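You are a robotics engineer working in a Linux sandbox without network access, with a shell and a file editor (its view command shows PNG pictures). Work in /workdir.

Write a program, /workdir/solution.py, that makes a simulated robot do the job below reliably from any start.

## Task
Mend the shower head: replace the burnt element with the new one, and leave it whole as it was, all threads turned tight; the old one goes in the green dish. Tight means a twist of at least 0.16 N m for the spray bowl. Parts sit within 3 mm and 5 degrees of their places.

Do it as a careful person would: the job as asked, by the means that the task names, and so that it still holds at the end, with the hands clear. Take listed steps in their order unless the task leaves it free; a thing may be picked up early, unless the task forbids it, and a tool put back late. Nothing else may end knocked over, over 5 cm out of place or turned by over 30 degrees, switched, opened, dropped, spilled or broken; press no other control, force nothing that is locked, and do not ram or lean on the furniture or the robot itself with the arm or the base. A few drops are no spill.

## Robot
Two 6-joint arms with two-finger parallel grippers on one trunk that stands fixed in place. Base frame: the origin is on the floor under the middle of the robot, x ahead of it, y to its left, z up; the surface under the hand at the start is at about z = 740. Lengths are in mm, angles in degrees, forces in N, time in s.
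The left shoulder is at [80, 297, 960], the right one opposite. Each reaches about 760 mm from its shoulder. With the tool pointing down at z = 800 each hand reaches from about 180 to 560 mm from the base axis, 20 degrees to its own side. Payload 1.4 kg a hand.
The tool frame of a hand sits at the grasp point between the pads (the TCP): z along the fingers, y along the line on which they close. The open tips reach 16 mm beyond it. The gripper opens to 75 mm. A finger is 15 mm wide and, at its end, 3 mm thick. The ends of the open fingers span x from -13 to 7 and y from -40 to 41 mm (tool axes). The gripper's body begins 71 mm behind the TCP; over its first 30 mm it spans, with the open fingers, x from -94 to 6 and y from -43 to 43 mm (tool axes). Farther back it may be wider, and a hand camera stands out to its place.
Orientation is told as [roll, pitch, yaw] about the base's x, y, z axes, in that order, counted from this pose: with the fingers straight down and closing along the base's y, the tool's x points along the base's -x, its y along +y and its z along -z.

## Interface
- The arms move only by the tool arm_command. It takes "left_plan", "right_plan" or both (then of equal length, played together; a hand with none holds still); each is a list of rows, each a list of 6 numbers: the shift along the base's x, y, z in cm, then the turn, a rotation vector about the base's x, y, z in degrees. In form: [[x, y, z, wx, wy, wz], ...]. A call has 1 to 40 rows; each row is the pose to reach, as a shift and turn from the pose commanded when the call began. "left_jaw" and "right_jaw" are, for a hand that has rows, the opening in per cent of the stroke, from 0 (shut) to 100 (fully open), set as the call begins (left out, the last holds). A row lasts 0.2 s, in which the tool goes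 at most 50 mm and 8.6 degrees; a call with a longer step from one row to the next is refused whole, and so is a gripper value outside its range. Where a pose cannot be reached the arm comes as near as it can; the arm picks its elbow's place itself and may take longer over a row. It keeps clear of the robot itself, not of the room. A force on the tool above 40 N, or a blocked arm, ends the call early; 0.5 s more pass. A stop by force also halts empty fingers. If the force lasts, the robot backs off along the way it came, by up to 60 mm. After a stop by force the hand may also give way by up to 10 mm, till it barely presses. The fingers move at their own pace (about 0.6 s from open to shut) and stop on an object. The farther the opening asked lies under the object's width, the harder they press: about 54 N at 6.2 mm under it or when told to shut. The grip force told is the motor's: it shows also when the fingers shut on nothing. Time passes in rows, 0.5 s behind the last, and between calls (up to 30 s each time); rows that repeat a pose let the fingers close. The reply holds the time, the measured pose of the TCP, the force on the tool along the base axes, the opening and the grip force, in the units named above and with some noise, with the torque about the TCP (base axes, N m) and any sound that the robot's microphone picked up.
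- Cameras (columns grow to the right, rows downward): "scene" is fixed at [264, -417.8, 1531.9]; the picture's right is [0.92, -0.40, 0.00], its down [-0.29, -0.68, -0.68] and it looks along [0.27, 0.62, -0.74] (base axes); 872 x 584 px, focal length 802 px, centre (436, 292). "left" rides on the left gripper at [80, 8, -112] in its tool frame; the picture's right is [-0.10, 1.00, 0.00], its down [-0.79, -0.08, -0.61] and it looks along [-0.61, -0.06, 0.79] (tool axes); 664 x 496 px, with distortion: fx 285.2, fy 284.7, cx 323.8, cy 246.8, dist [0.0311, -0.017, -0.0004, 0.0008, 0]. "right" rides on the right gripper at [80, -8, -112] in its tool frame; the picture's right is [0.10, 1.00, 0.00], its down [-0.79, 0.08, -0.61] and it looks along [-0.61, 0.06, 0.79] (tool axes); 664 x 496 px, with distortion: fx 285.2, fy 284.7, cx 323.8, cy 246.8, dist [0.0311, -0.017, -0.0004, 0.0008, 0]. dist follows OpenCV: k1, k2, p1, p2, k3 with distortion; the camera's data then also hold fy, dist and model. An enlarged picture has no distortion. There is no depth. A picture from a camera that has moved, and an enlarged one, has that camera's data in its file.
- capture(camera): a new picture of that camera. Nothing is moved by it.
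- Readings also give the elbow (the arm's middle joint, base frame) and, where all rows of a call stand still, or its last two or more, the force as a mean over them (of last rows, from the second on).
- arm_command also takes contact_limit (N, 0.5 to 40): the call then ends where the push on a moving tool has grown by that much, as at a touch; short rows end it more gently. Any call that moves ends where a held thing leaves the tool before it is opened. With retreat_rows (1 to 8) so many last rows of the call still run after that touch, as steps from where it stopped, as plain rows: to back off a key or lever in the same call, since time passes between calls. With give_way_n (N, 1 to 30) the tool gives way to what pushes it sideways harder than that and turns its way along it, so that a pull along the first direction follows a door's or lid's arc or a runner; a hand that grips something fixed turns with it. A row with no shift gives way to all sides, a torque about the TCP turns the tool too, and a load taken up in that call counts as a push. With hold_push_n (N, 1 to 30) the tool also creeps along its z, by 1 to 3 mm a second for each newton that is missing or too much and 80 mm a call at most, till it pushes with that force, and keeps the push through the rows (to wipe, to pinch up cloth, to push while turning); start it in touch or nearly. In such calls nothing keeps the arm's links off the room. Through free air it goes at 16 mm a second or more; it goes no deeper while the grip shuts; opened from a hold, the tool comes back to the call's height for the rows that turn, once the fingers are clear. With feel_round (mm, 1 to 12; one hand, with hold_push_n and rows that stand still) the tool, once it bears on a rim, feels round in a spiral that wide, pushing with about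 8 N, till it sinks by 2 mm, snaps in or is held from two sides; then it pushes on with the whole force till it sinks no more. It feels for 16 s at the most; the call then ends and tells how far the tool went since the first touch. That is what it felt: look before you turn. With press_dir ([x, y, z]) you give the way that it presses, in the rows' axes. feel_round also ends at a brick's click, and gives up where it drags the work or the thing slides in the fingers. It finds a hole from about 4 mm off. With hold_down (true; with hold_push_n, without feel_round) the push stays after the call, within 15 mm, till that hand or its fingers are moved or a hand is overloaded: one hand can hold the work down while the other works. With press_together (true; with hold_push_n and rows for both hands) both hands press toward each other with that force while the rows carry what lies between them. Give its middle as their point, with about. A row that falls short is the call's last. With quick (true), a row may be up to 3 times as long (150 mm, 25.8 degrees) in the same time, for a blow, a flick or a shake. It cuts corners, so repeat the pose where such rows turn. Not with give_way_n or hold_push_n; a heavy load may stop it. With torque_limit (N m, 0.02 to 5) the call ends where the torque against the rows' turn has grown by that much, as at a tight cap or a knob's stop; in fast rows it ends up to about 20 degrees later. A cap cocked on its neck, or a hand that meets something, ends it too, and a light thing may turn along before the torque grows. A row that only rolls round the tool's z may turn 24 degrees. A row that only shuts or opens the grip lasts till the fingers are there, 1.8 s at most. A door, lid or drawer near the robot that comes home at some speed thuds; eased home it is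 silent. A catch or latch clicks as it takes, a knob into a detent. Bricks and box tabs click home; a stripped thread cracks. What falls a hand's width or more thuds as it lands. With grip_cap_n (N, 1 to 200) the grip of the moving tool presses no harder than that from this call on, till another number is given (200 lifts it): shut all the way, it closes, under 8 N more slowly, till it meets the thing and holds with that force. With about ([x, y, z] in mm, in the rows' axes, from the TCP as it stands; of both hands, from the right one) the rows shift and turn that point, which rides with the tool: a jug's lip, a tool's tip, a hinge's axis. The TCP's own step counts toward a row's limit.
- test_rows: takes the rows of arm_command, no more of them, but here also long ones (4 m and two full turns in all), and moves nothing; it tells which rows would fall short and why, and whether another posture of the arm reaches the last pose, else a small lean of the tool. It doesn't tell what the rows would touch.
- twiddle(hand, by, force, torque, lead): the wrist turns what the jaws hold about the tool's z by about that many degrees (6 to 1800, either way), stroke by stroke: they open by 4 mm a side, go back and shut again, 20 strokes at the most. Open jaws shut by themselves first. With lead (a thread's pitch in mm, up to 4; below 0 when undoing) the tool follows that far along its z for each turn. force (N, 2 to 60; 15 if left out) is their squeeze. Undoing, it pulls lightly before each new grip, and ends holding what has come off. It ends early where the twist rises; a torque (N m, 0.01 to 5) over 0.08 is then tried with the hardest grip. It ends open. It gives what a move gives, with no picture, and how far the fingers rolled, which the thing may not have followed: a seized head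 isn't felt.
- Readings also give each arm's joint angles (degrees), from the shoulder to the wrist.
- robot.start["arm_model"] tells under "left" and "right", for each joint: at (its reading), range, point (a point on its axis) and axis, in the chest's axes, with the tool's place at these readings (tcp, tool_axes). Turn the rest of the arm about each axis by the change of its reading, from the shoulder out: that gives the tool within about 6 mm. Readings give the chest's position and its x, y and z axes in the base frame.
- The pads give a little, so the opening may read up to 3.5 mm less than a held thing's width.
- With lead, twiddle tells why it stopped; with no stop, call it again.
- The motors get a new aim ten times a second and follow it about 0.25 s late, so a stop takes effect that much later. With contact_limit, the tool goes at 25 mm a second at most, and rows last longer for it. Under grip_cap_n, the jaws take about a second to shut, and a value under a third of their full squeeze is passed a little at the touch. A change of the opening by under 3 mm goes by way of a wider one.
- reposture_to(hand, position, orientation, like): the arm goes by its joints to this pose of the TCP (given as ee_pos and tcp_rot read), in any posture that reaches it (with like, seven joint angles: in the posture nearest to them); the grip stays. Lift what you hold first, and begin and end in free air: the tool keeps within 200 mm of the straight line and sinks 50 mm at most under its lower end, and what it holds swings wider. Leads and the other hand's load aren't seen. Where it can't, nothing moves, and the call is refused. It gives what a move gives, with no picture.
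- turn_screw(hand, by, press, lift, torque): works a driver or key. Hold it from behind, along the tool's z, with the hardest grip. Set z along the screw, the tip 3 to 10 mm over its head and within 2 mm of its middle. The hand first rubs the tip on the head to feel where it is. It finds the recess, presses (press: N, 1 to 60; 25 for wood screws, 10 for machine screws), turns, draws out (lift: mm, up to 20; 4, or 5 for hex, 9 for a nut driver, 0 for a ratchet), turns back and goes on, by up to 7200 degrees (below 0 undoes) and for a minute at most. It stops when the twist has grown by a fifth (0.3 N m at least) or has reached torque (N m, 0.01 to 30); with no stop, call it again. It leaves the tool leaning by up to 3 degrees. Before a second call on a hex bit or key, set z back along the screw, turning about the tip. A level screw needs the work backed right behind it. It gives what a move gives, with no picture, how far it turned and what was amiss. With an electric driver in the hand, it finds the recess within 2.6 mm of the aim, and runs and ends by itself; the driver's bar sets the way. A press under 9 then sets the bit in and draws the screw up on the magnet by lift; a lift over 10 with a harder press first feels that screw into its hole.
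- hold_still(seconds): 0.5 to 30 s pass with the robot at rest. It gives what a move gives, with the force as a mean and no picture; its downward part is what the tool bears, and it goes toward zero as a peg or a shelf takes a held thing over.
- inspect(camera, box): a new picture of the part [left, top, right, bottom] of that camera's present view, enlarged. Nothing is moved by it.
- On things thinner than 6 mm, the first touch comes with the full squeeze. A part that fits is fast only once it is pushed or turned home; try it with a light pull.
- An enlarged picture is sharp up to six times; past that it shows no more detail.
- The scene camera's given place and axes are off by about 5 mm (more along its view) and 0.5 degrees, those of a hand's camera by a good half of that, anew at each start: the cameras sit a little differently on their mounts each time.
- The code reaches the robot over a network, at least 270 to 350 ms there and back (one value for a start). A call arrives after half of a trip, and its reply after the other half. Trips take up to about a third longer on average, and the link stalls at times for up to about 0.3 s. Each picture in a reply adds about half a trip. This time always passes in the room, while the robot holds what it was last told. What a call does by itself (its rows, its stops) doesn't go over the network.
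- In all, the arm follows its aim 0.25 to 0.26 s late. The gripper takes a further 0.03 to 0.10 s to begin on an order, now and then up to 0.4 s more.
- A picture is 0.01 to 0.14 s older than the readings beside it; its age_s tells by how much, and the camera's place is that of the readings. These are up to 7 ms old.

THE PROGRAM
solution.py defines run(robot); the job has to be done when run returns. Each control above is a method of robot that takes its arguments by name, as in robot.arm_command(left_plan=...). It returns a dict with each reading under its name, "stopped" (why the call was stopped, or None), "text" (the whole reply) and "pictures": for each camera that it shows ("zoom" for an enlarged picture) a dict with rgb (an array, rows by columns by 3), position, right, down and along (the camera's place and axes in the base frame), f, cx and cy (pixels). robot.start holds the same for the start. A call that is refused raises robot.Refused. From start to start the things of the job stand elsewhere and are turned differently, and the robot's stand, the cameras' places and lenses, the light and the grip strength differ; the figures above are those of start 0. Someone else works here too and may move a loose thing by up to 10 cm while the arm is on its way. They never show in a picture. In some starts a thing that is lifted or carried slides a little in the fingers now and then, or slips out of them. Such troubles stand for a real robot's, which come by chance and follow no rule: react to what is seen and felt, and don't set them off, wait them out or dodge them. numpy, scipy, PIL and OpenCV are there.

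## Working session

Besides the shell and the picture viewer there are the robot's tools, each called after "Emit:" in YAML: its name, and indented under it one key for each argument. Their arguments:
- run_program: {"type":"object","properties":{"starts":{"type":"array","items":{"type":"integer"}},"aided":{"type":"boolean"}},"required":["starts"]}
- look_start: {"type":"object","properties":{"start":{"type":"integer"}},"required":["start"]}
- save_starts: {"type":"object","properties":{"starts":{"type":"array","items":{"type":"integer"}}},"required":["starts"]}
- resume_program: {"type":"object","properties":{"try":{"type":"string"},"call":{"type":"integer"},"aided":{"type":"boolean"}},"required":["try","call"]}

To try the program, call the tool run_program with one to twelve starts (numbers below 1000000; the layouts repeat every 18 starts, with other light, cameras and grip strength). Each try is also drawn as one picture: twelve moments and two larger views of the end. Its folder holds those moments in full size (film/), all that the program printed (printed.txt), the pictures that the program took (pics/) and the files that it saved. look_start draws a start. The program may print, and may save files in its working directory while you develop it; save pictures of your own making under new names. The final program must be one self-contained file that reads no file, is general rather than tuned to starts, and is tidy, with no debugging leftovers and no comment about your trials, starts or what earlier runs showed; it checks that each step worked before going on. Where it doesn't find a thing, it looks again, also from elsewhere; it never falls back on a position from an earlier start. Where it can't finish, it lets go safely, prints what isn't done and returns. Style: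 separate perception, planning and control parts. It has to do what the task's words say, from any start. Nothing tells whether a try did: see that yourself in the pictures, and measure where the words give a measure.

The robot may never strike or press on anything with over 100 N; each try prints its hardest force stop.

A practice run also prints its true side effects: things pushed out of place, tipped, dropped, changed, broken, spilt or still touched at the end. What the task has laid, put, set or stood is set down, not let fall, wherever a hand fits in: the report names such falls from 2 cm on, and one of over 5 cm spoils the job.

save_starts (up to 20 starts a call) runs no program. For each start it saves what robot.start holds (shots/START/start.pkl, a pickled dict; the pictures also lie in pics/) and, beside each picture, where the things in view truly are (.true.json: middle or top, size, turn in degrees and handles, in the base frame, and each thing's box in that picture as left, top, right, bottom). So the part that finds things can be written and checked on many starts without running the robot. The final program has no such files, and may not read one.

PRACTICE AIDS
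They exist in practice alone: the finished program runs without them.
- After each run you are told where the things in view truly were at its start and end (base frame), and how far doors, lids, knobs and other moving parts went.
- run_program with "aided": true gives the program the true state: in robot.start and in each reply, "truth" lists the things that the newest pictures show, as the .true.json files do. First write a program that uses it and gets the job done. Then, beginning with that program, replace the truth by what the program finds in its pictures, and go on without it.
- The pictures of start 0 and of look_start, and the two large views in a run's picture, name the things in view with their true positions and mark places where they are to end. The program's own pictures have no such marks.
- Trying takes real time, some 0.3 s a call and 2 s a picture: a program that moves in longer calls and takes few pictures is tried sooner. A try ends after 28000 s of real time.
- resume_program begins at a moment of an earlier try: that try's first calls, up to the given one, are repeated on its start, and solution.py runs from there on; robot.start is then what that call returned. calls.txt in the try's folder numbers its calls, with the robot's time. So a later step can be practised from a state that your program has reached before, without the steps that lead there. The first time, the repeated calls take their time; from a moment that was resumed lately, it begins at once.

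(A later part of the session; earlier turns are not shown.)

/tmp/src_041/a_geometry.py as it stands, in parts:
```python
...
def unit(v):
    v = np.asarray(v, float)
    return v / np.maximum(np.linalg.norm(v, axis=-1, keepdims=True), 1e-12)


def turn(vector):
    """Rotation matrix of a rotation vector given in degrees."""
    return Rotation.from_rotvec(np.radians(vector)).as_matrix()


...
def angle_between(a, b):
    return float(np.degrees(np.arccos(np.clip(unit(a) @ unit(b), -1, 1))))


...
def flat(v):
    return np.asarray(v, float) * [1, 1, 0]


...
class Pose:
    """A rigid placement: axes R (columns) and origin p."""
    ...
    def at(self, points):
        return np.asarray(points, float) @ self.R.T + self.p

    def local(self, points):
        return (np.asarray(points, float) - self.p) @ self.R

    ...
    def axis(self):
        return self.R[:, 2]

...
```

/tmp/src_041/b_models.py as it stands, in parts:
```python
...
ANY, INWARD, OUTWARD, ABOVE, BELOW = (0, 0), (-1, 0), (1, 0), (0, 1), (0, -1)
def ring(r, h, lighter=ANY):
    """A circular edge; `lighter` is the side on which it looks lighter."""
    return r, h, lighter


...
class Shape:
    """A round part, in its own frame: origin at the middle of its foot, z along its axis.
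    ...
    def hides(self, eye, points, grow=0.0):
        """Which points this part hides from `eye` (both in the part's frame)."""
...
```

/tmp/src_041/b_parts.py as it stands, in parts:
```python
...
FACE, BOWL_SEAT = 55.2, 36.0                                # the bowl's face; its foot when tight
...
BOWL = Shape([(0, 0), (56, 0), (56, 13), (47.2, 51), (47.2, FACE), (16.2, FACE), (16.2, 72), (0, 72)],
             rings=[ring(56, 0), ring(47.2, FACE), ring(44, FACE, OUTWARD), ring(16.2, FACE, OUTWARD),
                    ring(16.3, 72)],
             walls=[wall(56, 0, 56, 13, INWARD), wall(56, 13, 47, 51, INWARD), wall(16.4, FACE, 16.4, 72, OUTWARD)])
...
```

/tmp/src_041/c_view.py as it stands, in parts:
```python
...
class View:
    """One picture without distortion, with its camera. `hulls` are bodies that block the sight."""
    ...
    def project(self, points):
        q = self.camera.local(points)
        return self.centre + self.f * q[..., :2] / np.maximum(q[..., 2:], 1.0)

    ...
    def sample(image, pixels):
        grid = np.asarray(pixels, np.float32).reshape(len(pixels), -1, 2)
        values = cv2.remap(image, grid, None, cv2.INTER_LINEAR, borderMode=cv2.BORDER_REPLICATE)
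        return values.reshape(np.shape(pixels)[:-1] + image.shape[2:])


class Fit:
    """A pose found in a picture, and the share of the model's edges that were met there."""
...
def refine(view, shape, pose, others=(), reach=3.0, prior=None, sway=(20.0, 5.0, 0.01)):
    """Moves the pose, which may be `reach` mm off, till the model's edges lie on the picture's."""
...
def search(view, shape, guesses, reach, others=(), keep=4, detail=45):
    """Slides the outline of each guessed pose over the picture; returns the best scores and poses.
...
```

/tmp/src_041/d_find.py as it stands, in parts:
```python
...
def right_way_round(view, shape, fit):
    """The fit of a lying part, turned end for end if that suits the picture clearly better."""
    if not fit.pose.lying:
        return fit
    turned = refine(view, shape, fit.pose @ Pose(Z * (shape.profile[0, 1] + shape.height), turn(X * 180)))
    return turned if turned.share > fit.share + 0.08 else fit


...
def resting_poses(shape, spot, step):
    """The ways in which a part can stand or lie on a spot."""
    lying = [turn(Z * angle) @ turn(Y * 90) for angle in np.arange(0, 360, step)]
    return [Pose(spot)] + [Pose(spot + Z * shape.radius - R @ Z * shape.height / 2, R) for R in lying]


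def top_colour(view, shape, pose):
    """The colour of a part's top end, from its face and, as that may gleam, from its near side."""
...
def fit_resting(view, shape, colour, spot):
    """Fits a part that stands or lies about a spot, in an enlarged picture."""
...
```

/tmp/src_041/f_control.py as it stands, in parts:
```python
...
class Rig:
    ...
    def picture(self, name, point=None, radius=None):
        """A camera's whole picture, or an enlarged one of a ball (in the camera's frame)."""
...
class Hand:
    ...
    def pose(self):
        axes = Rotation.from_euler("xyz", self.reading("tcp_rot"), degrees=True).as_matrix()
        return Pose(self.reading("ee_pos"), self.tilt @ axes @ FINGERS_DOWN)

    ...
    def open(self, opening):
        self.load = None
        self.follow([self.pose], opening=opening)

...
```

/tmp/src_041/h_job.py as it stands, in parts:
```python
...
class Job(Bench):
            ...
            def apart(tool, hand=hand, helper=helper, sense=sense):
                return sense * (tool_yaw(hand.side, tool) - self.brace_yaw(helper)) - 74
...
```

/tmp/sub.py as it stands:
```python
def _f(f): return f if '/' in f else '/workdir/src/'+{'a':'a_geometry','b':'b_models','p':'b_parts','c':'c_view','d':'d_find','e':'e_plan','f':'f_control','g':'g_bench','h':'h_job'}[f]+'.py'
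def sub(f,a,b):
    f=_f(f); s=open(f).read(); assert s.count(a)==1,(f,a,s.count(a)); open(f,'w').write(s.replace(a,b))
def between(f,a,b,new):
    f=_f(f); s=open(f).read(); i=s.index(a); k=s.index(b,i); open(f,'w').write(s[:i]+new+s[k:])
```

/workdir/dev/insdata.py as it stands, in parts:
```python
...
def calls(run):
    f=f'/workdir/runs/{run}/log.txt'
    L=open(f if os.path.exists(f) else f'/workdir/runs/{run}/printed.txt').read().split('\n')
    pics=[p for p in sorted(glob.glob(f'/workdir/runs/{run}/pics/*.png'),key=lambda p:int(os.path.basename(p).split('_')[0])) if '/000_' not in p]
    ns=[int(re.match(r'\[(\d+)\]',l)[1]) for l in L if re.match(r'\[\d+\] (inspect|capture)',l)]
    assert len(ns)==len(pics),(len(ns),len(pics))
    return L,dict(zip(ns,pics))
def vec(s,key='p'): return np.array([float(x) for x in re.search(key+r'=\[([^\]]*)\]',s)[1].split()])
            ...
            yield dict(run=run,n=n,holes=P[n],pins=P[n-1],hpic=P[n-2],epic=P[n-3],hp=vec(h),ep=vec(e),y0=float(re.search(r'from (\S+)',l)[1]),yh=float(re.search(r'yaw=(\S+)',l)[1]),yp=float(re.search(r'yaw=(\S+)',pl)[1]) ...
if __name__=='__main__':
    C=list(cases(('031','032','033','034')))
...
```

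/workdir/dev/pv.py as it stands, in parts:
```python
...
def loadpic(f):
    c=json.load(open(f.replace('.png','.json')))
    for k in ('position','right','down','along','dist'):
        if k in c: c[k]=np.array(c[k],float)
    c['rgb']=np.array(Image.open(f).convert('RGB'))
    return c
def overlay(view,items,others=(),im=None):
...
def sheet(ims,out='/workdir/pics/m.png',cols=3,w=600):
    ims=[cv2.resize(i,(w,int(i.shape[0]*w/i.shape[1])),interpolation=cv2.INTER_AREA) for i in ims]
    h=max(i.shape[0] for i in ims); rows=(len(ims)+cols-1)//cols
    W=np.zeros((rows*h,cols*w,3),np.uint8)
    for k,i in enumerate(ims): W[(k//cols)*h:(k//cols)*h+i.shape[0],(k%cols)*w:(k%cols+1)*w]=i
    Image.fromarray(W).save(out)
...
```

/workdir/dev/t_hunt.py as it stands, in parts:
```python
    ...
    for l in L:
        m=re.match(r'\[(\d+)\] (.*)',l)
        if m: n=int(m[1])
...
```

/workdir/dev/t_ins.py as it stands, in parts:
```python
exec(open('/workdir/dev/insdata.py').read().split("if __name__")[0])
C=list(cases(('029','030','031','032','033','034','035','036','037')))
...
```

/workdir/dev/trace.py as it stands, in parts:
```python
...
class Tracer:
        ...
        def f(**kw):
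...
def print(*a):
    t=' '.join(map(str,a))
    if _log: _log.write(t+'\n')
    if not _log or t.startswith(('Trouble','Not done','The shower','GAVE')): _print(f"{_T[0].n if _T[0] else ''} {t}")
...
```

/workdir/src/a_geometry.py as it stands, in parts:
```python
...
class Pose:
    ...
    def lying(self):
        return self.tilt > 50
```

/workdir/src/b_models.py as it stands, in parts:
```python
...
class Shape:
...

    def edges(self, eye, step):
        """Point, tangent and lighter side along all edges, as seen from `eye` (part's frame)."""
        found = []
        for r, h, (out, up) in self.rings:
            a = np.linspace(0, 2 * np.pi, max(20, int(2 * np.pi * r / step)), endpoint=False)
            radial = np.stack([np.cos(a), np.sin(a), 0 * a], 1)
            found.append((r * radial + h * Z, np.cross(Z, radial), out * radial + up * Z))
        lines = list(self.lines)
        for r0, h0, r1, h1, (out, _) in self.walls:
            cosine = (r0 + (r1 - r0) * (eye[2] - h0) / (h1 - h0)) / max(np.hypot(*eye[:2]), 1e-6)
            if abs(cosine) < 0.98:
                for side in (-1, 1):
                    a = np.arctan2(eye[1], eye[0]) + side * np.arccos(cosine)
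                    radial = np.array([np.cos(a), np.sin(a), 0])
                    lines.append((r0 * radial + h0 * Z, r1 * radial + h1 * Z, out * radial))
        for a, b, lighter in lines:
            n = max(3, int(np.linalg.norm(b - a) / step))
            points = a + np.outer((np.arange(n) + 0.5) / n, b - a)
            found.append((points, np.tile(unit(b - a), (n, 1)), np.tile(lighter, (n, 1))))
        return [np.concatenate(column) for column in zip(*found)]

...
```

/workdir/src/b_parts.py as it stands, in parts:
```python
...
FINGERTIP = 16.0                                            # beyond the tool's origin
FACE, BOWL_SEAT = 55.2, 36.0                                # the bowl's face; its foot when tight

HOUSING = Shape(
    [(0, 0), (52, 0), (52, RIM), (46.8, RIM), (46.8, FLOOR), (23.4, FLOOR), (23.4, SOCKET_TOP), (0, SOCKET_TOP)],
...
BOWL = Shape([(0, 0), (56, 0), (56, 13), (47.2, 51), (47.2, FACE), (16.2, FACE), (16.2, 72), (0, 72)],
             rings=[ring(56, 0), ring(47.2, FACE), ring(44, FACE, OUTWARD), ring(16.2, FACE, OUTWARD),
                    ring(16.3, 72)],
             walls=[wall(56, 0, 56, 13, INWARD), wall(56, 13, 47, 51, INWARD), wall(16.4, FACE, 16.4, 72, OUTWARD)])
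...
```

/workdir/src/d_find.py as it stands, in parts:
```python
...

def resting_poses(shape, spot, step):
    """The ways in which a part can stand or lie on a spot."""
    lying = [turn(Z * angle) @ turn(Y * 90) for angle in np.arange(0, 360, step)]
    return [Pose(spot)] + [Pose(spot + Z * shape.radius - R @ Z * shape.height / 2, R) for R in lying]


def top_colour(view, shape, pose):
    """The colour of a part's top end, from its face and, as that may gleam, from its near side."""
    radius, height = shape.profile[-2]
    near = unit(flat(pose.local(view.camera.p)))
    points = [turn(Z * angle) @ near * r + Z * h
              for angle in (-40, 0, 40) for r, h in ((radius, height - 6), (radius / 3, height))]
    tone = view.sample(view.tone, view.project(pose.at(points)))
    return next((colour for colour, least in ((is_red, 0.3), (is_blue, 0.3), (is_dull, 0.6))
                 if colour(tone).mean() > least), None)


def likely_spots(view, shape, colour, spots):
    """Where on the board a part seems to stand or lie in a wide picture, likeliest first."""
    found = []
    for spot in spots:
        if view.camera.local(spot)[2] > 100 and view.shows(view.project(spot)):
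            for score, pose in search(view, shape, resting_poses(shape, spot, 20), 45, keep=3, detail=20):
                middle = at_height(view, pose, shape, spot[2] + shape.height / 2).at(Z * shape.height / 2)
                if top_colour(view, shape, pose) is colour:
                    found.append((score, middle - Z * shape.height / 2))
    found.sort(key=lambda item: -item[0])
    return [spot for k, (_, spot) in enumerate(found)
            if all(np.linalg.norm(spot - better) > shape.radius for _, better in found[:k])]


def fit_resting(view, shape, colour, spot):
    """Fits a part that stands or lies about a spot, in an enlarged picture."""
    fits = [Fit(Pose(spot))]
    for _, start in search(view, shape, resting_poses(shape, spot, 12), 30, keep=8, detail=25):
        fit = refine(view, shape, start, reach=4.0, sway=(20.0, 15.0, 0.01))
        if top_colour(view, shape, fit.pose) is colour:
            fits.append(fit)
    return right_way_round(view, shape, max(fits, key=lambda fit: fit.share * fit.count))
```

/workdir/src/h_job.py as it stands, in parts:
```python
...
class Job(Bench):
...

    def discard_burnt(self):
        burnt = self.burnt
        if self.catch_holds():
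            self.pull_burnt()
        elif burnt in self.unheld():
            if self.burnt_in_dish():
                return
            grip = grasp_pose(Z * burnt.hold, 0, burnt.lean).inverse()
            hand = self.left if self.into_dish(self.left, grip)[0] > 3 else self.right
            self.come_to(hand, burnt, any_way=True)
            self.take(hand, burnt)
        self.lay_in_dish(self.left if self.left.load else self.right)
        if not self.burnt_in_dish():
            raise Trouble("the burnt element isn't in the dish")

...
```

```bash
cd /workdir && cat > /tmp/e.py <<'EOF'
exec(open('/tmp/sub.py').read())
sub('a','''        return self.tilt > 50
''','''        return 50 < self.tilt < 130

    @property
    def upturned(self):
        return self.tilt >= 130

    @property
    def upward(self):
        """The axis, reversed if the part stands on its head."""
        return -self.axis if self.upturned else self.axis
''')
sub('b','''    def edges(self, eye, step):''','''    def middle_height(self, axis):
        """About how high the part's middle is when it rests with its axis in a direction."""
        return self.radius * np.hypot(*axis[:2]) + self.height / 2 * abs(axis[2])

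    def edges(self, eye, step):''')
sub('p','''             rings=[ring(56, 0), ring(47.2, FACE), ring(44, FACE, OUTWARD), ring(16.2, FACE, OUTWARD),
                    ring(16.3, 72)],''','''             rings=[ring(56, 0), ring(56 - BOWL_WALL, 0), ring(47.2, FACE), ring(44, FACE, OUTWARD),
                    ring(16.2, FACE, OUTWARD), ring(16.3, 72)],''')
sub('p','''HOUSING = Shape(''','''HOUSING = Shape(''')
sub('p','''# the bowl's face; its foot when tight
''','''# the bowl's face; its foot when tight
BOWL_WALL = 3.5
''')
between('d','def resting_poses(','def likely_spots','''def resting_poses(shape, spot, step):
    """The ways in which a part can stand, lean or lie on a spot, about `step` degrees apart."""
    turns = [turn(Z * angle) @ turn(Y * tilt) for tilt in np.arange(0, 181, step)
             for angle in np.linspace(0, 360, int(400 / step * np.sin(np.radians(tilt))) + 1, endpoint=False)]
    return [Pose(spot + Z * shape.middle_height(R @ Z) - R @ Z * shape.height / 2, R) for R in turns]


def has_colour(view, shape, pose, colour):
    """Whether a part's top end has a colour, on its face or, as that may gleam, on its near side."""
    radius, height = shape.profile[-2]
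    eye = pose.local(view.camera.p)
    points = np.array([turn(Z * angle) @ unit(flat(eye)) * r + Z * h
                       for angle in (-40, 0, 40) for r, h in ((radius, height - 6), (radius / 3, height))])
    tone = view.sample(view.tone, view.project(pose.at(points)))
    shown = next((test for test, least in ((is_red, 0.3), (is_blue, 0.3), (is_dull, 0.6))
                  if test(tone).mean() > least), None)
    return shown is (is_dull if shape.hides(eye, points).all() else colour)


''')
sub('d','resting_poses(shape, spot, 20)','resting_poses(shape, spot, 30)')
sub('d','if top_colour(view, shape, pose) is colour:','if has_colour(view, shape, pose, colour):')
sub('d','if top_colour(view, shape, fit.pose) is colour:','if has_colour(view, shape, fit.pose, colour):')
sub('d','resting_poses(shape, spot, 12), 30, keep=8','resting_poses(shape, spot, 15), 30, keep=12')
sub('d','"""Where on the board a part seems to stand or lie in a wide picture, likeliest first."""','"""Where on the board a part seems to rest in a wide picture, likeliest first."""')
sub('d','"""Fits a part that stands or lies about a spot, in an enlarged picture."""','"""Fits a part that rests in any way about a spot, in an enlarged picture."""')
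EOF
python /tmp/e.py
cat > dev/t_rest.py <<'EOF'
"""replays every logged zoom of a hunt through the present fit_resting"""
exec(open('/workdir/dev/insdata.py').read().split("if __name__")[0])
runs=sys.argv[1].split(','); only=sys.argv[2] if len(sys.argv)>2 else ''
ims=[]
for run in sorted(os.listdir('runs')):
    if not run.startswith(tuple(runs)): continue
    try: L,P=calls(run)
    except Exception: continue
    n=0;k=0;step=''
    for i,l in enumerate(L):
        m=re.match(r'\[(\d+)\] (.*)',l)
        if m: n=int(m[1])
        if l.startswith('#####'): step=l.split()[1]
        m=re.match(r'\s+resting (\w+) at',l)
        if m and only in m[1]:
            k+=1
            if k>14: break
            sh=globals()[m[1]]; col={'BOWL':is_blue,'CHAMBER':is_dull}.get(m[1], is_dull if step=='discard_burnt' else is_red)
            v=View(loadpic(P[n])); cam=re.search("'camera': '(\w+)'",L[i-1])[1]
            spot=vec(l.replace(' at ',' at='),'at')
            t=time.time(); f=fit_resting(v,sh,col,spot)
            old=float(re.search(r'share=(\S+)',l)[1]); ot=angle_between(vec(l,'tilt'),Z)
            print(f"{run} {n} {cam:5} {m[1]:7} old {old:.2f} tilt {ot:3.0f} | new {f.share:.2f} tilt {f.pose.tilt:3.0f} n {f.count:.0f} mid {f.pose.at(Z*sh.height/2)} {time.time()-t:.1f}s",'*' if (f.share>.55)!=(old>.55) or (f.share>.55 and abs(ot-f.pose.tilt)>8) else '',flush=True)
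            if f.share>.45: ims.append(overlay(v,[(sh,f.pose)]))
if ims: sheet(ims[:16],cols=4,w=480)
EOF
python dev/t_rest.py 041_start114,039_start105,039_start102,038_start40 BOWL
```

```text
038_start40 89 scene BOWL    old 0.00 tilt   0 | new 0.22 tilt 166 n 105 mid [476.98 110.13 821.76] 3.1s 
038_start40 92 left  BOWL    old 0.00 tilt   0 | new 0.20 tilt 109 n 81 mid [462.7  151.23 829.38] 2.8s 
038_start40 96 left  BOWL    old 0.00 tilt   0 | new 0.21 tilt 170 n 86 mid [464.14 158.81 807.4 ] 3.0s 
038_start40 100 right BOWL    old 0.00 tilt   0 | new 0.24 tilt  90 n 101 mid [464.4  123.13 827.35] 3.0s 
038_start40 104 right BOWL    old 0.00 tilt   0 | new 0.16 tilt  92 n 70 mid [466.71 134.85 838.58] 2.8s 
038_start40 107 scene BOWL    old 0.00 tilt   0 | new 0.21 tilt 166 n 100 mid [477.35 110.76 820.61] 2.9s 
038_start40 109 scene BOWL    old 0.00 tilt   0 | new 0.22 tilt 166 n 102 mid [477.48 110.92 820.33] 2.6s 
038_start40 112 left  BOWL    old 0.00 tilt   0 | new 0.24 tilt 109 n 99 mid [462.49 150.39 828.56] 3.0s 
038_start40 116 left  BOWL    old 0.00 tilt   0 | new 0.20 tilt 172 n 83 mid [454.74 136.84 807.49] 2.9s 
038_start40 120 right BOWL    old 0.00 tilt   0 | new 0.23 tilt  92 n 97 mid [463.61 125.5  826.08] 3.1s 
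038_start40 124 right BOWL    old 0.00 tilt   0 | new 0.18 tilt  81 n 76 mid [481.45 126.88 833.53] 2.8s 
038_start40 127 scene BOWL    old 0.00 tilt   0 | new 0.22 tilt 167 n 104 mid [477.13 110.49 820.98] 3.1s 
038_start40 129 scene BOWL    old 0.00 tilt   0 | new 0.22 tilt 166 n 103 mid [477.49 110.91 820.4 ] 2.3s 
038_start40 132 left  BOWL    old 0.00 tilt   0 | new 0.18 tilt  92 n 74 mid [470.32 148.1  837.14] 3.0s 
039_start102 269 scene BOWL    old 0.28 tilt  94 | new 0.61 tilt  16 n 316 mid [492.22 175.58 816.45] 2.9s *
039_start102 270 scene BOWL    old 0.26 tilt  89 | new 0.15 tilt  89 n 72 mid [531.25 248.44 791.05] 3.1s 
039_start102 271 scene BOWL    old 0.32 tilt  92 | new 0.60 tilt  16 n 300 mid [492.12 175.33 816.7 ] 3.2s *
039_start102 274 left  BOWL    old 0.25 tilt  91 | new 0.27 tilt 144 n 94 mid [502.07 176.29 791.44] 2.8s 
039_start102 275 left  BOWL    old 0.15 tilt  87 | new 0.19 tilt 136 n 85 mid [590.67 127.87 828.21] 2.5s 
039_start102 276 left  BOWL    old 0.28 tilt  91 | new 0.21 tilt 168 n 91 mid [467.87 206.22 825.77] 2.8s 
039_start102 280 left  BOWL    old 0.25 tilt  92 | new 0.23 tilt 131 n 99 mid [491.05 166.82 803.99] 2.7s 
039_start102 281 left  BOWL    old 0.19 tilt   2 | new 0.24 tilt  16 n 98 mid [474.47 177.93 835.35] 2.5s 
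039_start102 285 right BOWL    old 0.30 tilt  89 | new 0.21 tilt  20 n 87 mid [504.64 214.35 796.25] 3.0s 
039_start102 286 right BOWL    old 0.14 tilt  90 | new 0.19 tilt  62 n 76 mid [548.36 271.23 801.53] 3.1s 
039_start102 287 right BOWL    old 0.18 tilt  95 | new 0.51 tilt  16 n 207 mid [490.61 173.6  819.96] 2.9s 
039_start102 291 right BOWL    old 0.30 tilt  92 | new 0.28 tilt 124 n 100 mid [494.89 182.03 798.54] 3.1s 
039_start102 292 right BOWL    old 0.29 tilt  95 | new 0.60 tilt  16 n 244 mid [488.61 172.31 821.88] 2.7s *
039_start102 295 scene BOWL    old 0.28 tilt  94 | new 0.35 tilt  16 n 181 mid [493.11 180.13 811.29] 2.9s 
039_start105 251 scene BOWL    old 0.19 tilt   2 | new 0.39 tilt  30 n 176 mid [477.8  181.18 803.4 ] 3.3s 
039_start105 252 scene BOWL    old 0.22 tilt   2 | new 0.70 tilt  26 n 268 mid [473.03 171.63 828.9 ] 3.0s *
039_start105 255 left  BOWL    old 0.20 tilt  93 | new 0.30 tilt  30 n 122 mid [455.17 172.23 813.42] 2.7s 
039_start105 256 left  BOWL    old 0.18 tilt  94 | new 0.22 tilt  97 n 90 mid [457.85 195.36 825.43] 3.1s 
039_start105 260 left  BOWL    old 0.19 tilt   0 | new 0.33 tilt 152 n 123 mid [475.22 170.8  803.45] 2.9s 
039_start105 261 left  BOWL    old 0.00 tilt   0 | new 0.22 tilt  26 n 93 mid [464.93 173.65 832.84] 2.8s 
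039_start105 265 right BOWL    old 0.52 tilt  95 | new 0.41 tilt  88 n 167 mid [478.68 235.67 810.53] 3.1s 
039_start105 266 right BOWL    old 0.38 tilt  92 | new 0.38 tilt  92 n 160 mid [462.4  182.75 833.95] 2.8s 
039_start105 270 right BOWL    old 0.23 tilt  90 | new 0.32 tilt 133 n 109 mid [488.95 195.31 793.48] 2.5s 
039_start105 271 right BOWL    old 0.31 tilt  94 | new 0.63 tilt  26 n 248 mid [469.36 177.69 830.41] 2.7s *
039_start105 274 scene BOWL    old 0.16 tilt   3 | new 0.39 tilt  30 n 176 mid [477.82 181.2  803.35] 3.0s 
039_start105 275 scene BOWL    old 0.22 tilt   3 | new 0.70 tilt  26 n 268 mid [473.03 171.63 828.9 ] 2.8s *
039_start105 277 scene BOWL    old 0.18 tilt   3 | new 0.40 tilt  30 n 178 mid [477.83 181.19 803.35] 2.9s 
039_start105 278 scene BOWL    old 0.22 tilt   3 | new 0.70 tilt  26 n 270 mid [473.03 171.6  828.93] 3.1s *
041_start114 94 scene BOWL    old 0.19 tilt   8 | new 0.20 tilt  20 n 96 mid [560.49 343.28 782.19] 3.2s 
041_start114 95 scene BOWL    old 0.00 tilt   0 | new 0.23 tilt  90 n 108 mid [806.44  28.78 786.27] 3.2s 
041_start114 96 scene BOWL    old 0.00 tilt   0 | new 0.34 tilt  29 n 152 mid [535.56 285.82 826.07] 3.4s 
041_start114 99 left  BOWL    old 0.25 tilt  93 | new 0.88 tilt  29 n 378 mid [557.72 319.7  806.55] 2.8s *
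041_start114 100 left  BOWL    old 0.00 tilt   0 | new 0.20 tilt  89 n 86 mid [508.59 239.07 827.52] 3.0s 
041_start114 104 left  BOWL    old 0.15 tilt  92 | new 0.43 tilt  31 n 163 mid [556.45 320.83 800.69] 2.0s 
041_start114 105 left  BOWL    old 0.00 tilt   0 | new 0.19 tilt 153 n 88 mid [540.43 240.6  865.24] 1.9s 
041_start114 109 right BOWL    old 0.00 tilt   0 | new 0.17 tilt 119 n 77 mid [496.33 237.53 841.81] 2.9s 
041_start114 113 right BOWL    old 0.00 tilt   0 | new 0.18 tilt  62 n 75 mid [534.8  227.14 842.92] 2.7s 
041_start114 116 scene BOWL    old 0.18 tilt   7 | new 0.20 tilt  22 n 96 mid [558.42 337.22 784.82] 2.6s 
041_start114 117 scene BOWL    old 0.00 tilt   0 | new 0.22 tilt  90 n 102 mid [806.6   28.8  786.11] 2.9s 
041_start114 118 scene BOWL    old 0.00 tilt   0 | new 0.33 tilt  29 n 151 mid [535.19 285.   826.73] 2.0s 
041_start114 120 scene BOWL    old 0.18 tilt   7 | new 0.20 tilt  22 n 98 mid [558.35 337.03 784.95] 2.1s 
041_start114 121 scene BOWL    old 0.00 tilt   0 | new 0.23 tilt  90 n 106 mid [806.37  28.76 786.34] 3.3s /workdir/dev/t_rest.py:19: SyntaxWarning: invalid escape sequence '\w'
  v=View(loadpic(P[n])); cam=re.search("'camera': '(\w+)'",L[i-1])[1]
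```

```bash
cd /workdir && sed -i 's/cam=re.search("/cam=re.search(r"/' dev/t_rest.py && cat > dev/t_rest2.py <<'EOF'
exec(open('/workdir/dev/insdata.py').read().split("if __name__")[0])
C=[('039_start102',n) for n in (269,271,274,276,280,281,285,287,291,292,295)]+[('039_start105',n) for n in (251,252,255,256,260,261,265,266,270,271)]+[('041_start114',n) for n in (94,96,99,104,116)]
D=[]
for run,n in C:
    L,P=calls(run); i=[k for k,l in enumerate(L) if l.startswith(f'[{n}]')][0]
    D.append((run,n,View(loadpic(P[n])),vec(L[i+1].replace(' at ',' at='),'at')))
def variant(view,shape,spot,detail,keep,reach,rounds,step=15,sreach=30):
    fits=[]
    for _, start in search(view, shape, resting_poses(shape, spot, step), sreach, keep=keep, detail=detail):
        fits.append(refine(view, shape, start, reach=reach, sway=(20.0, 15.0, 0.01)))
    for r in rounds:
        fits=sorted(fits,key=lambda f:-f.share*f.count)[:4]
        fits+=[refine(view,shape,f.pose,reach=r,sway=(20,15,.01)) for f in fits]
    return max(fits,key=lambda f:f.share*f.count)
if __name__=='__main__':
  for args in eval(sys.argv[1]):
    t=time.time(); R=[variant(v,BOWL,s,*args) for _,_,v,s in D]
    print(args,sum(f.share>.5 for f in R),' '.join(f'{f.share:.2f}' for f in R),f'{(time.time()-t)/len(D):.1f}s',flush=True)
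EOF
(python dev/t_rest2.py "[(25,12,4,()),(25,12,8,(4,)),(25,12,4,(8,4))]" & python dev/t_rest2.py "[(12,12,8,(4,)),(16,12,6,(8,4)),(12,12,6,(8,4),15,45)]"; wait)
```

```text
Shell command timed out.
Tool interaction exceeded 880.0 seconds.
```

```bash

```

```text
(no output)
```

```bash
cd /workdir && pkill -f t_rest2; export OMP_NUM_THREADS=1 OPENBLAS_NUM_THREADS=1; (timeout 500 python dev/t_rest2.py "[(25,12,4,()),(25,12,4,(8,4))]" > /tmp/a.txt 2>&1 &) ; timeout 500 python dev/t_rest2.py "[(12,12,8,(4,)),(12,12,6,(8,4),15,45)]" > /tmp/b.txt 2>&1; sleep 5; cat /tmp/a.txt /tmp/b.txt
```

```text
(25, 12, 4, ()) 10 0.61 0.60 0.27 0.21 0.23 0.24 0.69 0.51 0.28 0.60 0.35 0.53 0.70 0.30 0.72 0.33 0.23 0.41 0.38 0.32 0.63 0.20 0.34 0.88 0.43 0.20 2.4s
(25, 12, 4, (8, 4)) 19 0.61 0.61 0.28 0.25 0.24 0.24 0.69 0.69 0.28 0.60 0.62 0.53 0.70 0.79 0.73 0.72 0.72 0.41 0.71 0.32 0.63 0.81 0.83 0.88 0.79 0.81 2.9s
(12, 12, 8, (4,)) 12 0.61 0.61 0.27 0.26 0.28 0.24 0.28 0.51 0.27 0.60 0.61 0.53 0.51 0.78 0.74 0.35 0.27 0.29 0.27 0.32 0.63 0.28 0.78 0.31 0.78 0.30 2.6s
(12, 12, 6, (8, 4), 15, 45) 10 0.61 0.28 0.30 0.26 0.28 0.27 0.26 0.28 0.28 0.39 0.62 0.53 0.51 0.78 0.77 0.35 0.31 0.29 0.77 0.32 0.28 0.80 0.18 0.25 0.79 0.81 3.0s
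```

```bash
cd /workdir && cat >> dev/t_rest2.py <<'EOF'
EOF
python - <<'EOF'
s=open('/workdir/dev/t_rest2.py').read()
a=s.index('def variant'); b=s.index("if __name__=='__main__':\n  for")
s=s[:a]+'''def variant(view,shape,spot,detail,keep,rounds,step=15,sreach=30):
    fits=[]
    for _, pose in search(view, shape, resting_poses(shape, spot, step), sreach, keep=keep, detail=detail):
        for r in rounds:
            f=refine(view, shape, pose, reach=r, sway=(20.0, 15.0, 0.01)); pose=f.pose
        fits.append(f)
    return max(fits,key=lambda f:f.share*f.count)
'''+s[b:]
open('/workdir/dev/t_rest2.py','w').write(s)
EOF
export OMP_NUM_THREADS=1 OPENBLAS_NUM_THREADS=1; (timeout 500 python dev/t_rest2.py "[(25,12,(8,8,4)),(25,20,(8,6,4),20)]" > /tmp/a.txt 2>&1 &) ; timeout 500 python dev/t_rest2.py "[(25,12,(4,8,4)),(25,16,(10,7,4),22.5)]" > /tmp/b.txt 2>&1; sleep 25; cat /tmp/a.txt /tmp/b.txt
```

```text
(25, 12, (8, 8, 4)) 18 0.61 0.61 0.26 0.25 0.28 0.40 0.70 0.69 0.36 0.60 0.62 0.68 0.70 0.79 0.33 0.72 0.72 0.41 0.72 0.31 0.63 0.81 0.83 0.88 0.79 0.81 4.9s
(25, 20, (8, 6, 4), 20) 15 0.61 0.61 0.30 0.79 0.25 0.74 0.24 0.51 0.32 0.60 0.61 0.53 0.70 0.27 0.28 0.31 0.72 0.38 0.38 0.31 0.63 0.80 0.22 0.89 0.79 0.81 5.8s
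(25, 12, (4, 8, 4)) 16 0.61 0.61 0.28 0.25 0.29 0.24 0.38 0.69 0.37 0.60 0.62 0.53 0.70 0.79 0.46 0.72 0.72 0.41 0.38 0.32 0.63 0.81 0.83 0.88 0.79 0.81 4.9s
(25, 16, (10, 7, 4), 22.5) 17 0.61 0.61 0.24 0.80 0.24 0.73 0.52 0.54 0.31 0.60 0.61 0.53 0.51 0.78 0.30 0.31 0.72 0.41 0.37 0.30 0.64 0.80 0.22 0.89 0.80 0.80 4.9s
```

```bash
cd /workdir && cat > /tmp/e.py <<'EOF'
exec(open('/tmp/sub.py').read())
between('d','    fits = [Fit(Pose(spot))]','    return right_way_round(view, shape, max(fits','''    fits = [Fit(Pose(spot))]
    for _, start in search(view, shape, resting_poses(shape, spot, 15), 30, keep=12, detail=25):
        fit = Fit(start)
        for reach in (2 + shape.radius / 9, 2 + shape.radius / 9, 3.0):
            fit = refine(view, shape, fit.pose, reach=reach, sway=(20.0, 15.0, 0.01))
        if has_colour(view, shape, fit.pose, colour):
            fits.append(fit)
''')
EOF
python /tmp/e.py; export OMP_NUM_THREADS=1 OPENBLAS_NUM_THREADS=1; (timeout 550 python dev/t_rest.py 041,034 ELEMENT > /tmp/a.txt 2>&1 &) ; timeout 550 python dev/t_rest.py 039,032,033,034,035,036,037,038 CHAMBER > /tmp/b.txt 2>&1;  timeout 400 python dev/t_rest.py 039 ELEMENT >> /tmp/b.txt 2>&1; sleep 30; cat /tmp/a.txt /tmp/b.txt | cut -c1-130
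```

```text
034_start37 7 scene ELEMENT old 0.91 tilt   1 | new 0.91 tilt   1 n 194 mid [472.9  -29.82 778.39] 4.3s 
034_start39 7 scene ELEMENT old 0.86 tilt   1 | new 0.86 tilt   1 n 178 mid [435.74 -52.26 774.09] 4.1s 
034_start40 7 scene ELEMENT old 0.88 tilt   1 | new 0.89 tilt   1 n 181 mid [456.07  44.27 783.21] 4.5s 
034_start42 7 scene ELEMENT old 0.87 tilt   1 | new 0.86 tilt   2 n 181 mid [605.27 131.78 762.32] 4.1s 
034_start42 152 scene ELEMENT old 0.63 tilt  89 | new 0.87 tilt  90 n 188 mid [556.7   63.56 759.55] 3.7s 
034_start43 7 scene ELEMENT old 0.92 tilt   0 | new 0.92 tilt   0 n 200 mid [424.4  120.94 775.54] 3.8s 
034_start44 7 scene ELEMENT old 0.93 tilt   0 | new 0.93 tilt   0 n 189 mid [563.45   5.84 773.01] 4.1s 
034_start46 7 scene ELEMENT old 0.88 tilt   1 | new 0.88 tilt   1 n 182 mid [536.52  21.98 765.07] 4.1s 
034_start47 7 scene ELEMENT old 0.89 tilt   1 | new 0.90 tilt   1 n 191 mid [570.04  18.12 780.6 ] 3.2s 
034_start49 7 scene ELEMENT old 0.89 tilt   0 | new 0.89 tilt   0 n 186 mid [470.66  18.53 762.74] 3.8s 
034_start51 7 scene ELEMENT old 0.46 tilt   1 | new 0.52 tilt 126 n 93 mid [534.23  68.04 783.71] 3.6s 
034_start51 10 left  ELEMENT old 0.41 tilt   0 | new 0.46 tilt 124 n 66 mid [521.42  60.52 774.99] 3.4s 
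034_start51 11 left  ELEMENT old 0.41 tilt   0 | new 0.40 tilt   0 n 70 mid [510.89  70.59 769.03] 3.6s 
034_start51 15 left  ELEMENT old 0.76 tilt   0 | new 0.76 tilt   0 n 132 mid [525.56  76.18 776.36] 3.8s 
034_start53 7 scene ELEMENT old 0.89 tilt   1 | new 0.89 tilt   1 n 186 mid [483.72  85.05 779.62] 3.8s 
034_start59 7 scene ELEMENT old 0.96 tilt  90 | new 0.96 tilt  90 n 213 mid [461.93 158.18 765.93] 4.0s 
041_start113 7 scene ELEMENT old 0.92 tilt  90 | new 0.92 tilt  90 n 205 mid [468.49 151.88 770.57] 4.3s 
041_start113 178 scene ELEMENT old 0.95 tilt  89 | new 0.95 tilt  89 n 213 mid [415.71 154.06 768.48] 4.1s 
041_start114 7 scene ELEMENT old 0.90 tilt   1 | new 0.84 tilt   1 n 172 mid [614.09 128.89 753.2 ] 3.9s 
041_start115 7 scene ELEMENT old 0.88 tilt   1 | new 0.88 tilt   1 n 171 mid [425.41 115.07 762.32] 3.9s 
041_start116 7 scene ELEMENT old 0.90 tilt   1 | new 0.89 tilt   1 n 184 mid [566.83   5.9  764.96] 4.2s 
041_start117 7 scene ELEMENT old 0.86 tilt   0 | new 0.86 tilt   0 n 150 mid [369.72 100.29 777.04] 5.1s 
041_start118 7 scene ELEMENT old 0.87 tilt   1 | new 0.87 tilt   1 n 178 mid [537.54  32.46 765.39] 4.2s 
041_start119 7 scene ELEMENT old 0.90 tilt   1 | new 0.90 tilt   1 n 193 mid [587.91   6.87 768.53] 4.7s 
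041_start120 7 scene ELEMENT old 0.96 tilt  90 | new 0.96 tilt  90 n 210 mid [430.44  92.66 762.67] 4.2s 
041_start121 7 scene ELEMENT old 0.86 tilt   1 | new 0.86 tilt   1 n 178 mid [466.82   2.83 772.13] 4.2s 
041_start122 7 scene ELEMENT old 0.92 tilt   1 | new 0.92 tilt   1 n 184 mid [427.09 -96.65 776.31] 4.0s 
041_start123 7 scene ELEMENT old 0.84 tilt   1 | new 0.83 tilt   1 n 173 mid [533.37  73.73 767.19] 4.2s 
041_start125 7 scene ELEMENT old 0.92 tilt   1 | new 0.88 tilt   1 n 182 mid [502.15  74.34 769.64] 4.3s 
032_start20 267 scene CHAMBER old 0.38 tilt  90 | new 0.36 tilt  89 n 119 mid [436.33  13.39 808.63] 4.0s 
032_start20 268 scene CHAMBER old 0.26 tilt  90 | new 0.45 tilt  99 n 82 mid [437.71 295.75 801.44] 3.9s 
032_start20 269 scene CHAMBER old 0.28 tilt  89 | new 0.41 tilt  81 n 77 mid [433.55 318.5  827.15] 3.7s 
032_start20 270 scene CHAMBER old 0.23 tilt  90 | new 0.32 tilt  32 n 78 mid [603.12 456.6  806.1 ] 4.2s 
032_start20 273 left  CHAMBER old 0.36 tilt  85 | new 0.41 tilt  85 n 142 mid [351.4  443.32 818.77] 3.7s 
032_start20 274 left  CHAMBER old 0.33 tilt  90 | new 0.55 tilt  45 n 146 mid [518.53  22.46 787.2 ] 3.3s *
032_start20 275 left  CHAMBER old 0.24 tilt  92 | new 0.44 tilt  87 n 124 mid [514.06 259.65 803.09] 3.7s 
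032_start20 276 left  CHAMBER old 0.29 tilt  92 | new 0.34 tilt  43 n 88 mid [508.63  28.4  790.89] 3.4s 
032_start20 280 left  CHAMBER old 0.27 tilt  88 | new 0.36 tilt  40 n 67 mid [516.34 242.18 767.7 ] 2.9s 
032_start20 281 left  CHAMBER old 0.31 tilt  92 | new 0.36 tilt  34 n 68 mid [514.55 238.22 804.4 ] 2.7s 
032_start20 282 left  CHAMBER old 0.38 tilt  84 | new 0.27 tilt  61 n 76 mid [521.63 227.05 772.88] 2.9s 
032_start20 283 left  CHAMBER old 0.21 tilt  90 | new 0.31 tilt  74 n 94 mid [434.86 242.8  798.4 ] 3.4s 
032_start20 287 right CHAMBER old 0.52 tilt  94 | new 0.50 tilt  94 n 115 mid [606.84 708.56 791.74] 2.9s 
032_start20 288 right CHAMBER old 0.27 tilt  91 | new 0.45 tilt  51 n 93 mid [493.99 -59.32 775.17] 2.7s 
034_start40 111 scene CHAMBER old 0.85 tilt   0 | new 0.86 tilt   0 n 209 mid [448.26 354.31 783.86] 3.1s 
039_start101 13 scene ELEMENT old 0.46 tilt   1 | new 0.47 tilt   1 n 92 mid [586.08  -2.06 779.04] 4.0s 
039_start101 14 scene ELEMENT old 0.00 tilt   0 | new 0.00 tilt   0 n 0 mid [532.8 121.5 812.5] 4.2s 
039_start101 17 left  ELEMENT old 0.55 tilt   1 | new 0.55 tilt   1 n 102 mid [588.58  14.59 782.3 ] 3.9s *
039_start102 7 scene ELEMENT old 0.94 tilt  90 | new 0.94 tilt  90 n 198 mid [433.03  93.49 761.14] 4.1s 
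039_start103 7 scene ELEMENT old 0.80 tilt   1 | new 0.86 tilt   1 n 123 mid [459.12 -21.22 763.23] 3.5s 
039_start104 7 scene ELEMENT old 0.86 tilt   1 | new 0.86 tilt   1 n 183 mid [431.57 -94.88 768.67] 4.0s 
039_start105 7 scene ELEMENT old 0.93 tilt   1 | new 0.94 tilt   1 n 186 mid [539.76  85.41 784.87] 4.0s 
039_start106 7 scene ELEMENT old 0.49 tilt   0 | new 0.49 tilt   0 n 106 mid [496.36 122.29 771.6 ] 4.3s 
039_start106 8 scene ELEMENT old 0.48 tilt   0 | new 0.48 tilt   0 n 108 mid [496.49 121.4  770.94] 4.1s 
039_start106 9 scene ELEMENT old 0.00 tilt   0 | new 0.00 tilt   0 n 0 mid [471.2 247.1 812.5] 4.0s 
039_start106 12 left  ELEMENT old 0.72 tilt   3 | new 0.73 tilt   3 n 123 mid [491.63 129.52 768.54] 3.7s 
039_start106 158 scene ELEMENT old 0.94 tilt  89 | new 0.95 tilt  89 n 192 mid [502.18  37.12 768.47] 4.0s 
039_start107 7 scene ELEMENT old 0.91 tilt   1 | new 0.91 tilt   1 n 176 mid [497.07  64.33 769.41] 3.8s 
039_start108 7 scene ELEMENT old 0.31 tilt   3 | new 0.35 tilt  50 n 62 mid [528.7   23.62 747.86] 4.2s 
039_start108 8 scene ELEMENT old 0.41 tilt   1 | new 0.44 tilt  48 n 72 mid [518.25  74.95 794.23] 3.9s 
039_start108 9 scene ELEMENT old 0.00 tilt   0 | new 0.00 tilt   0 n 0 mid [524.4 183.1 812.5] 3.9s 
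039_start108 12 left  ELEMENT old 0.67 tilt   2 | new 0.69 tilt   2 n 123 mid [530.58  83.43 777.59] 3.5s 
039_start109 16 scene ELEMENT old 0.00 tilt   0 | new 0.00 tilt   0 n 0 mid [528.2 128.2 812.5] 3.7s 
039_start109 19 left  ELEMENT old 0.00 tilt   0 | new 0.00 tilt   0 n 0 mid [528.2 128.2 812.5] 3.7s 
039_start109 23 left  ELEMENT old 0.80 tilt   1 | new 0.81 tilt   1 n 146 mid [467.9  -35.4  783.32] 3.7s 
039_start110 7 scene ELEMENT old 0.89 tilt   0 | new 0.87 tilt   0 n 184 mid [431.57 254.95 783.51] 3.6s 
039_start111 7 scene ELEMENT old 0.81 tilt   0 | new 0.82 tilt   0 n 171 mid [442.86 -44.99 772.53] 3.9s 
039_start112 7 scene ELEMENT old 0.88 tilt   1 | new 0.88 tilt   1 n 186 mid [450.92  33.11 768.56] 3.9s 
```

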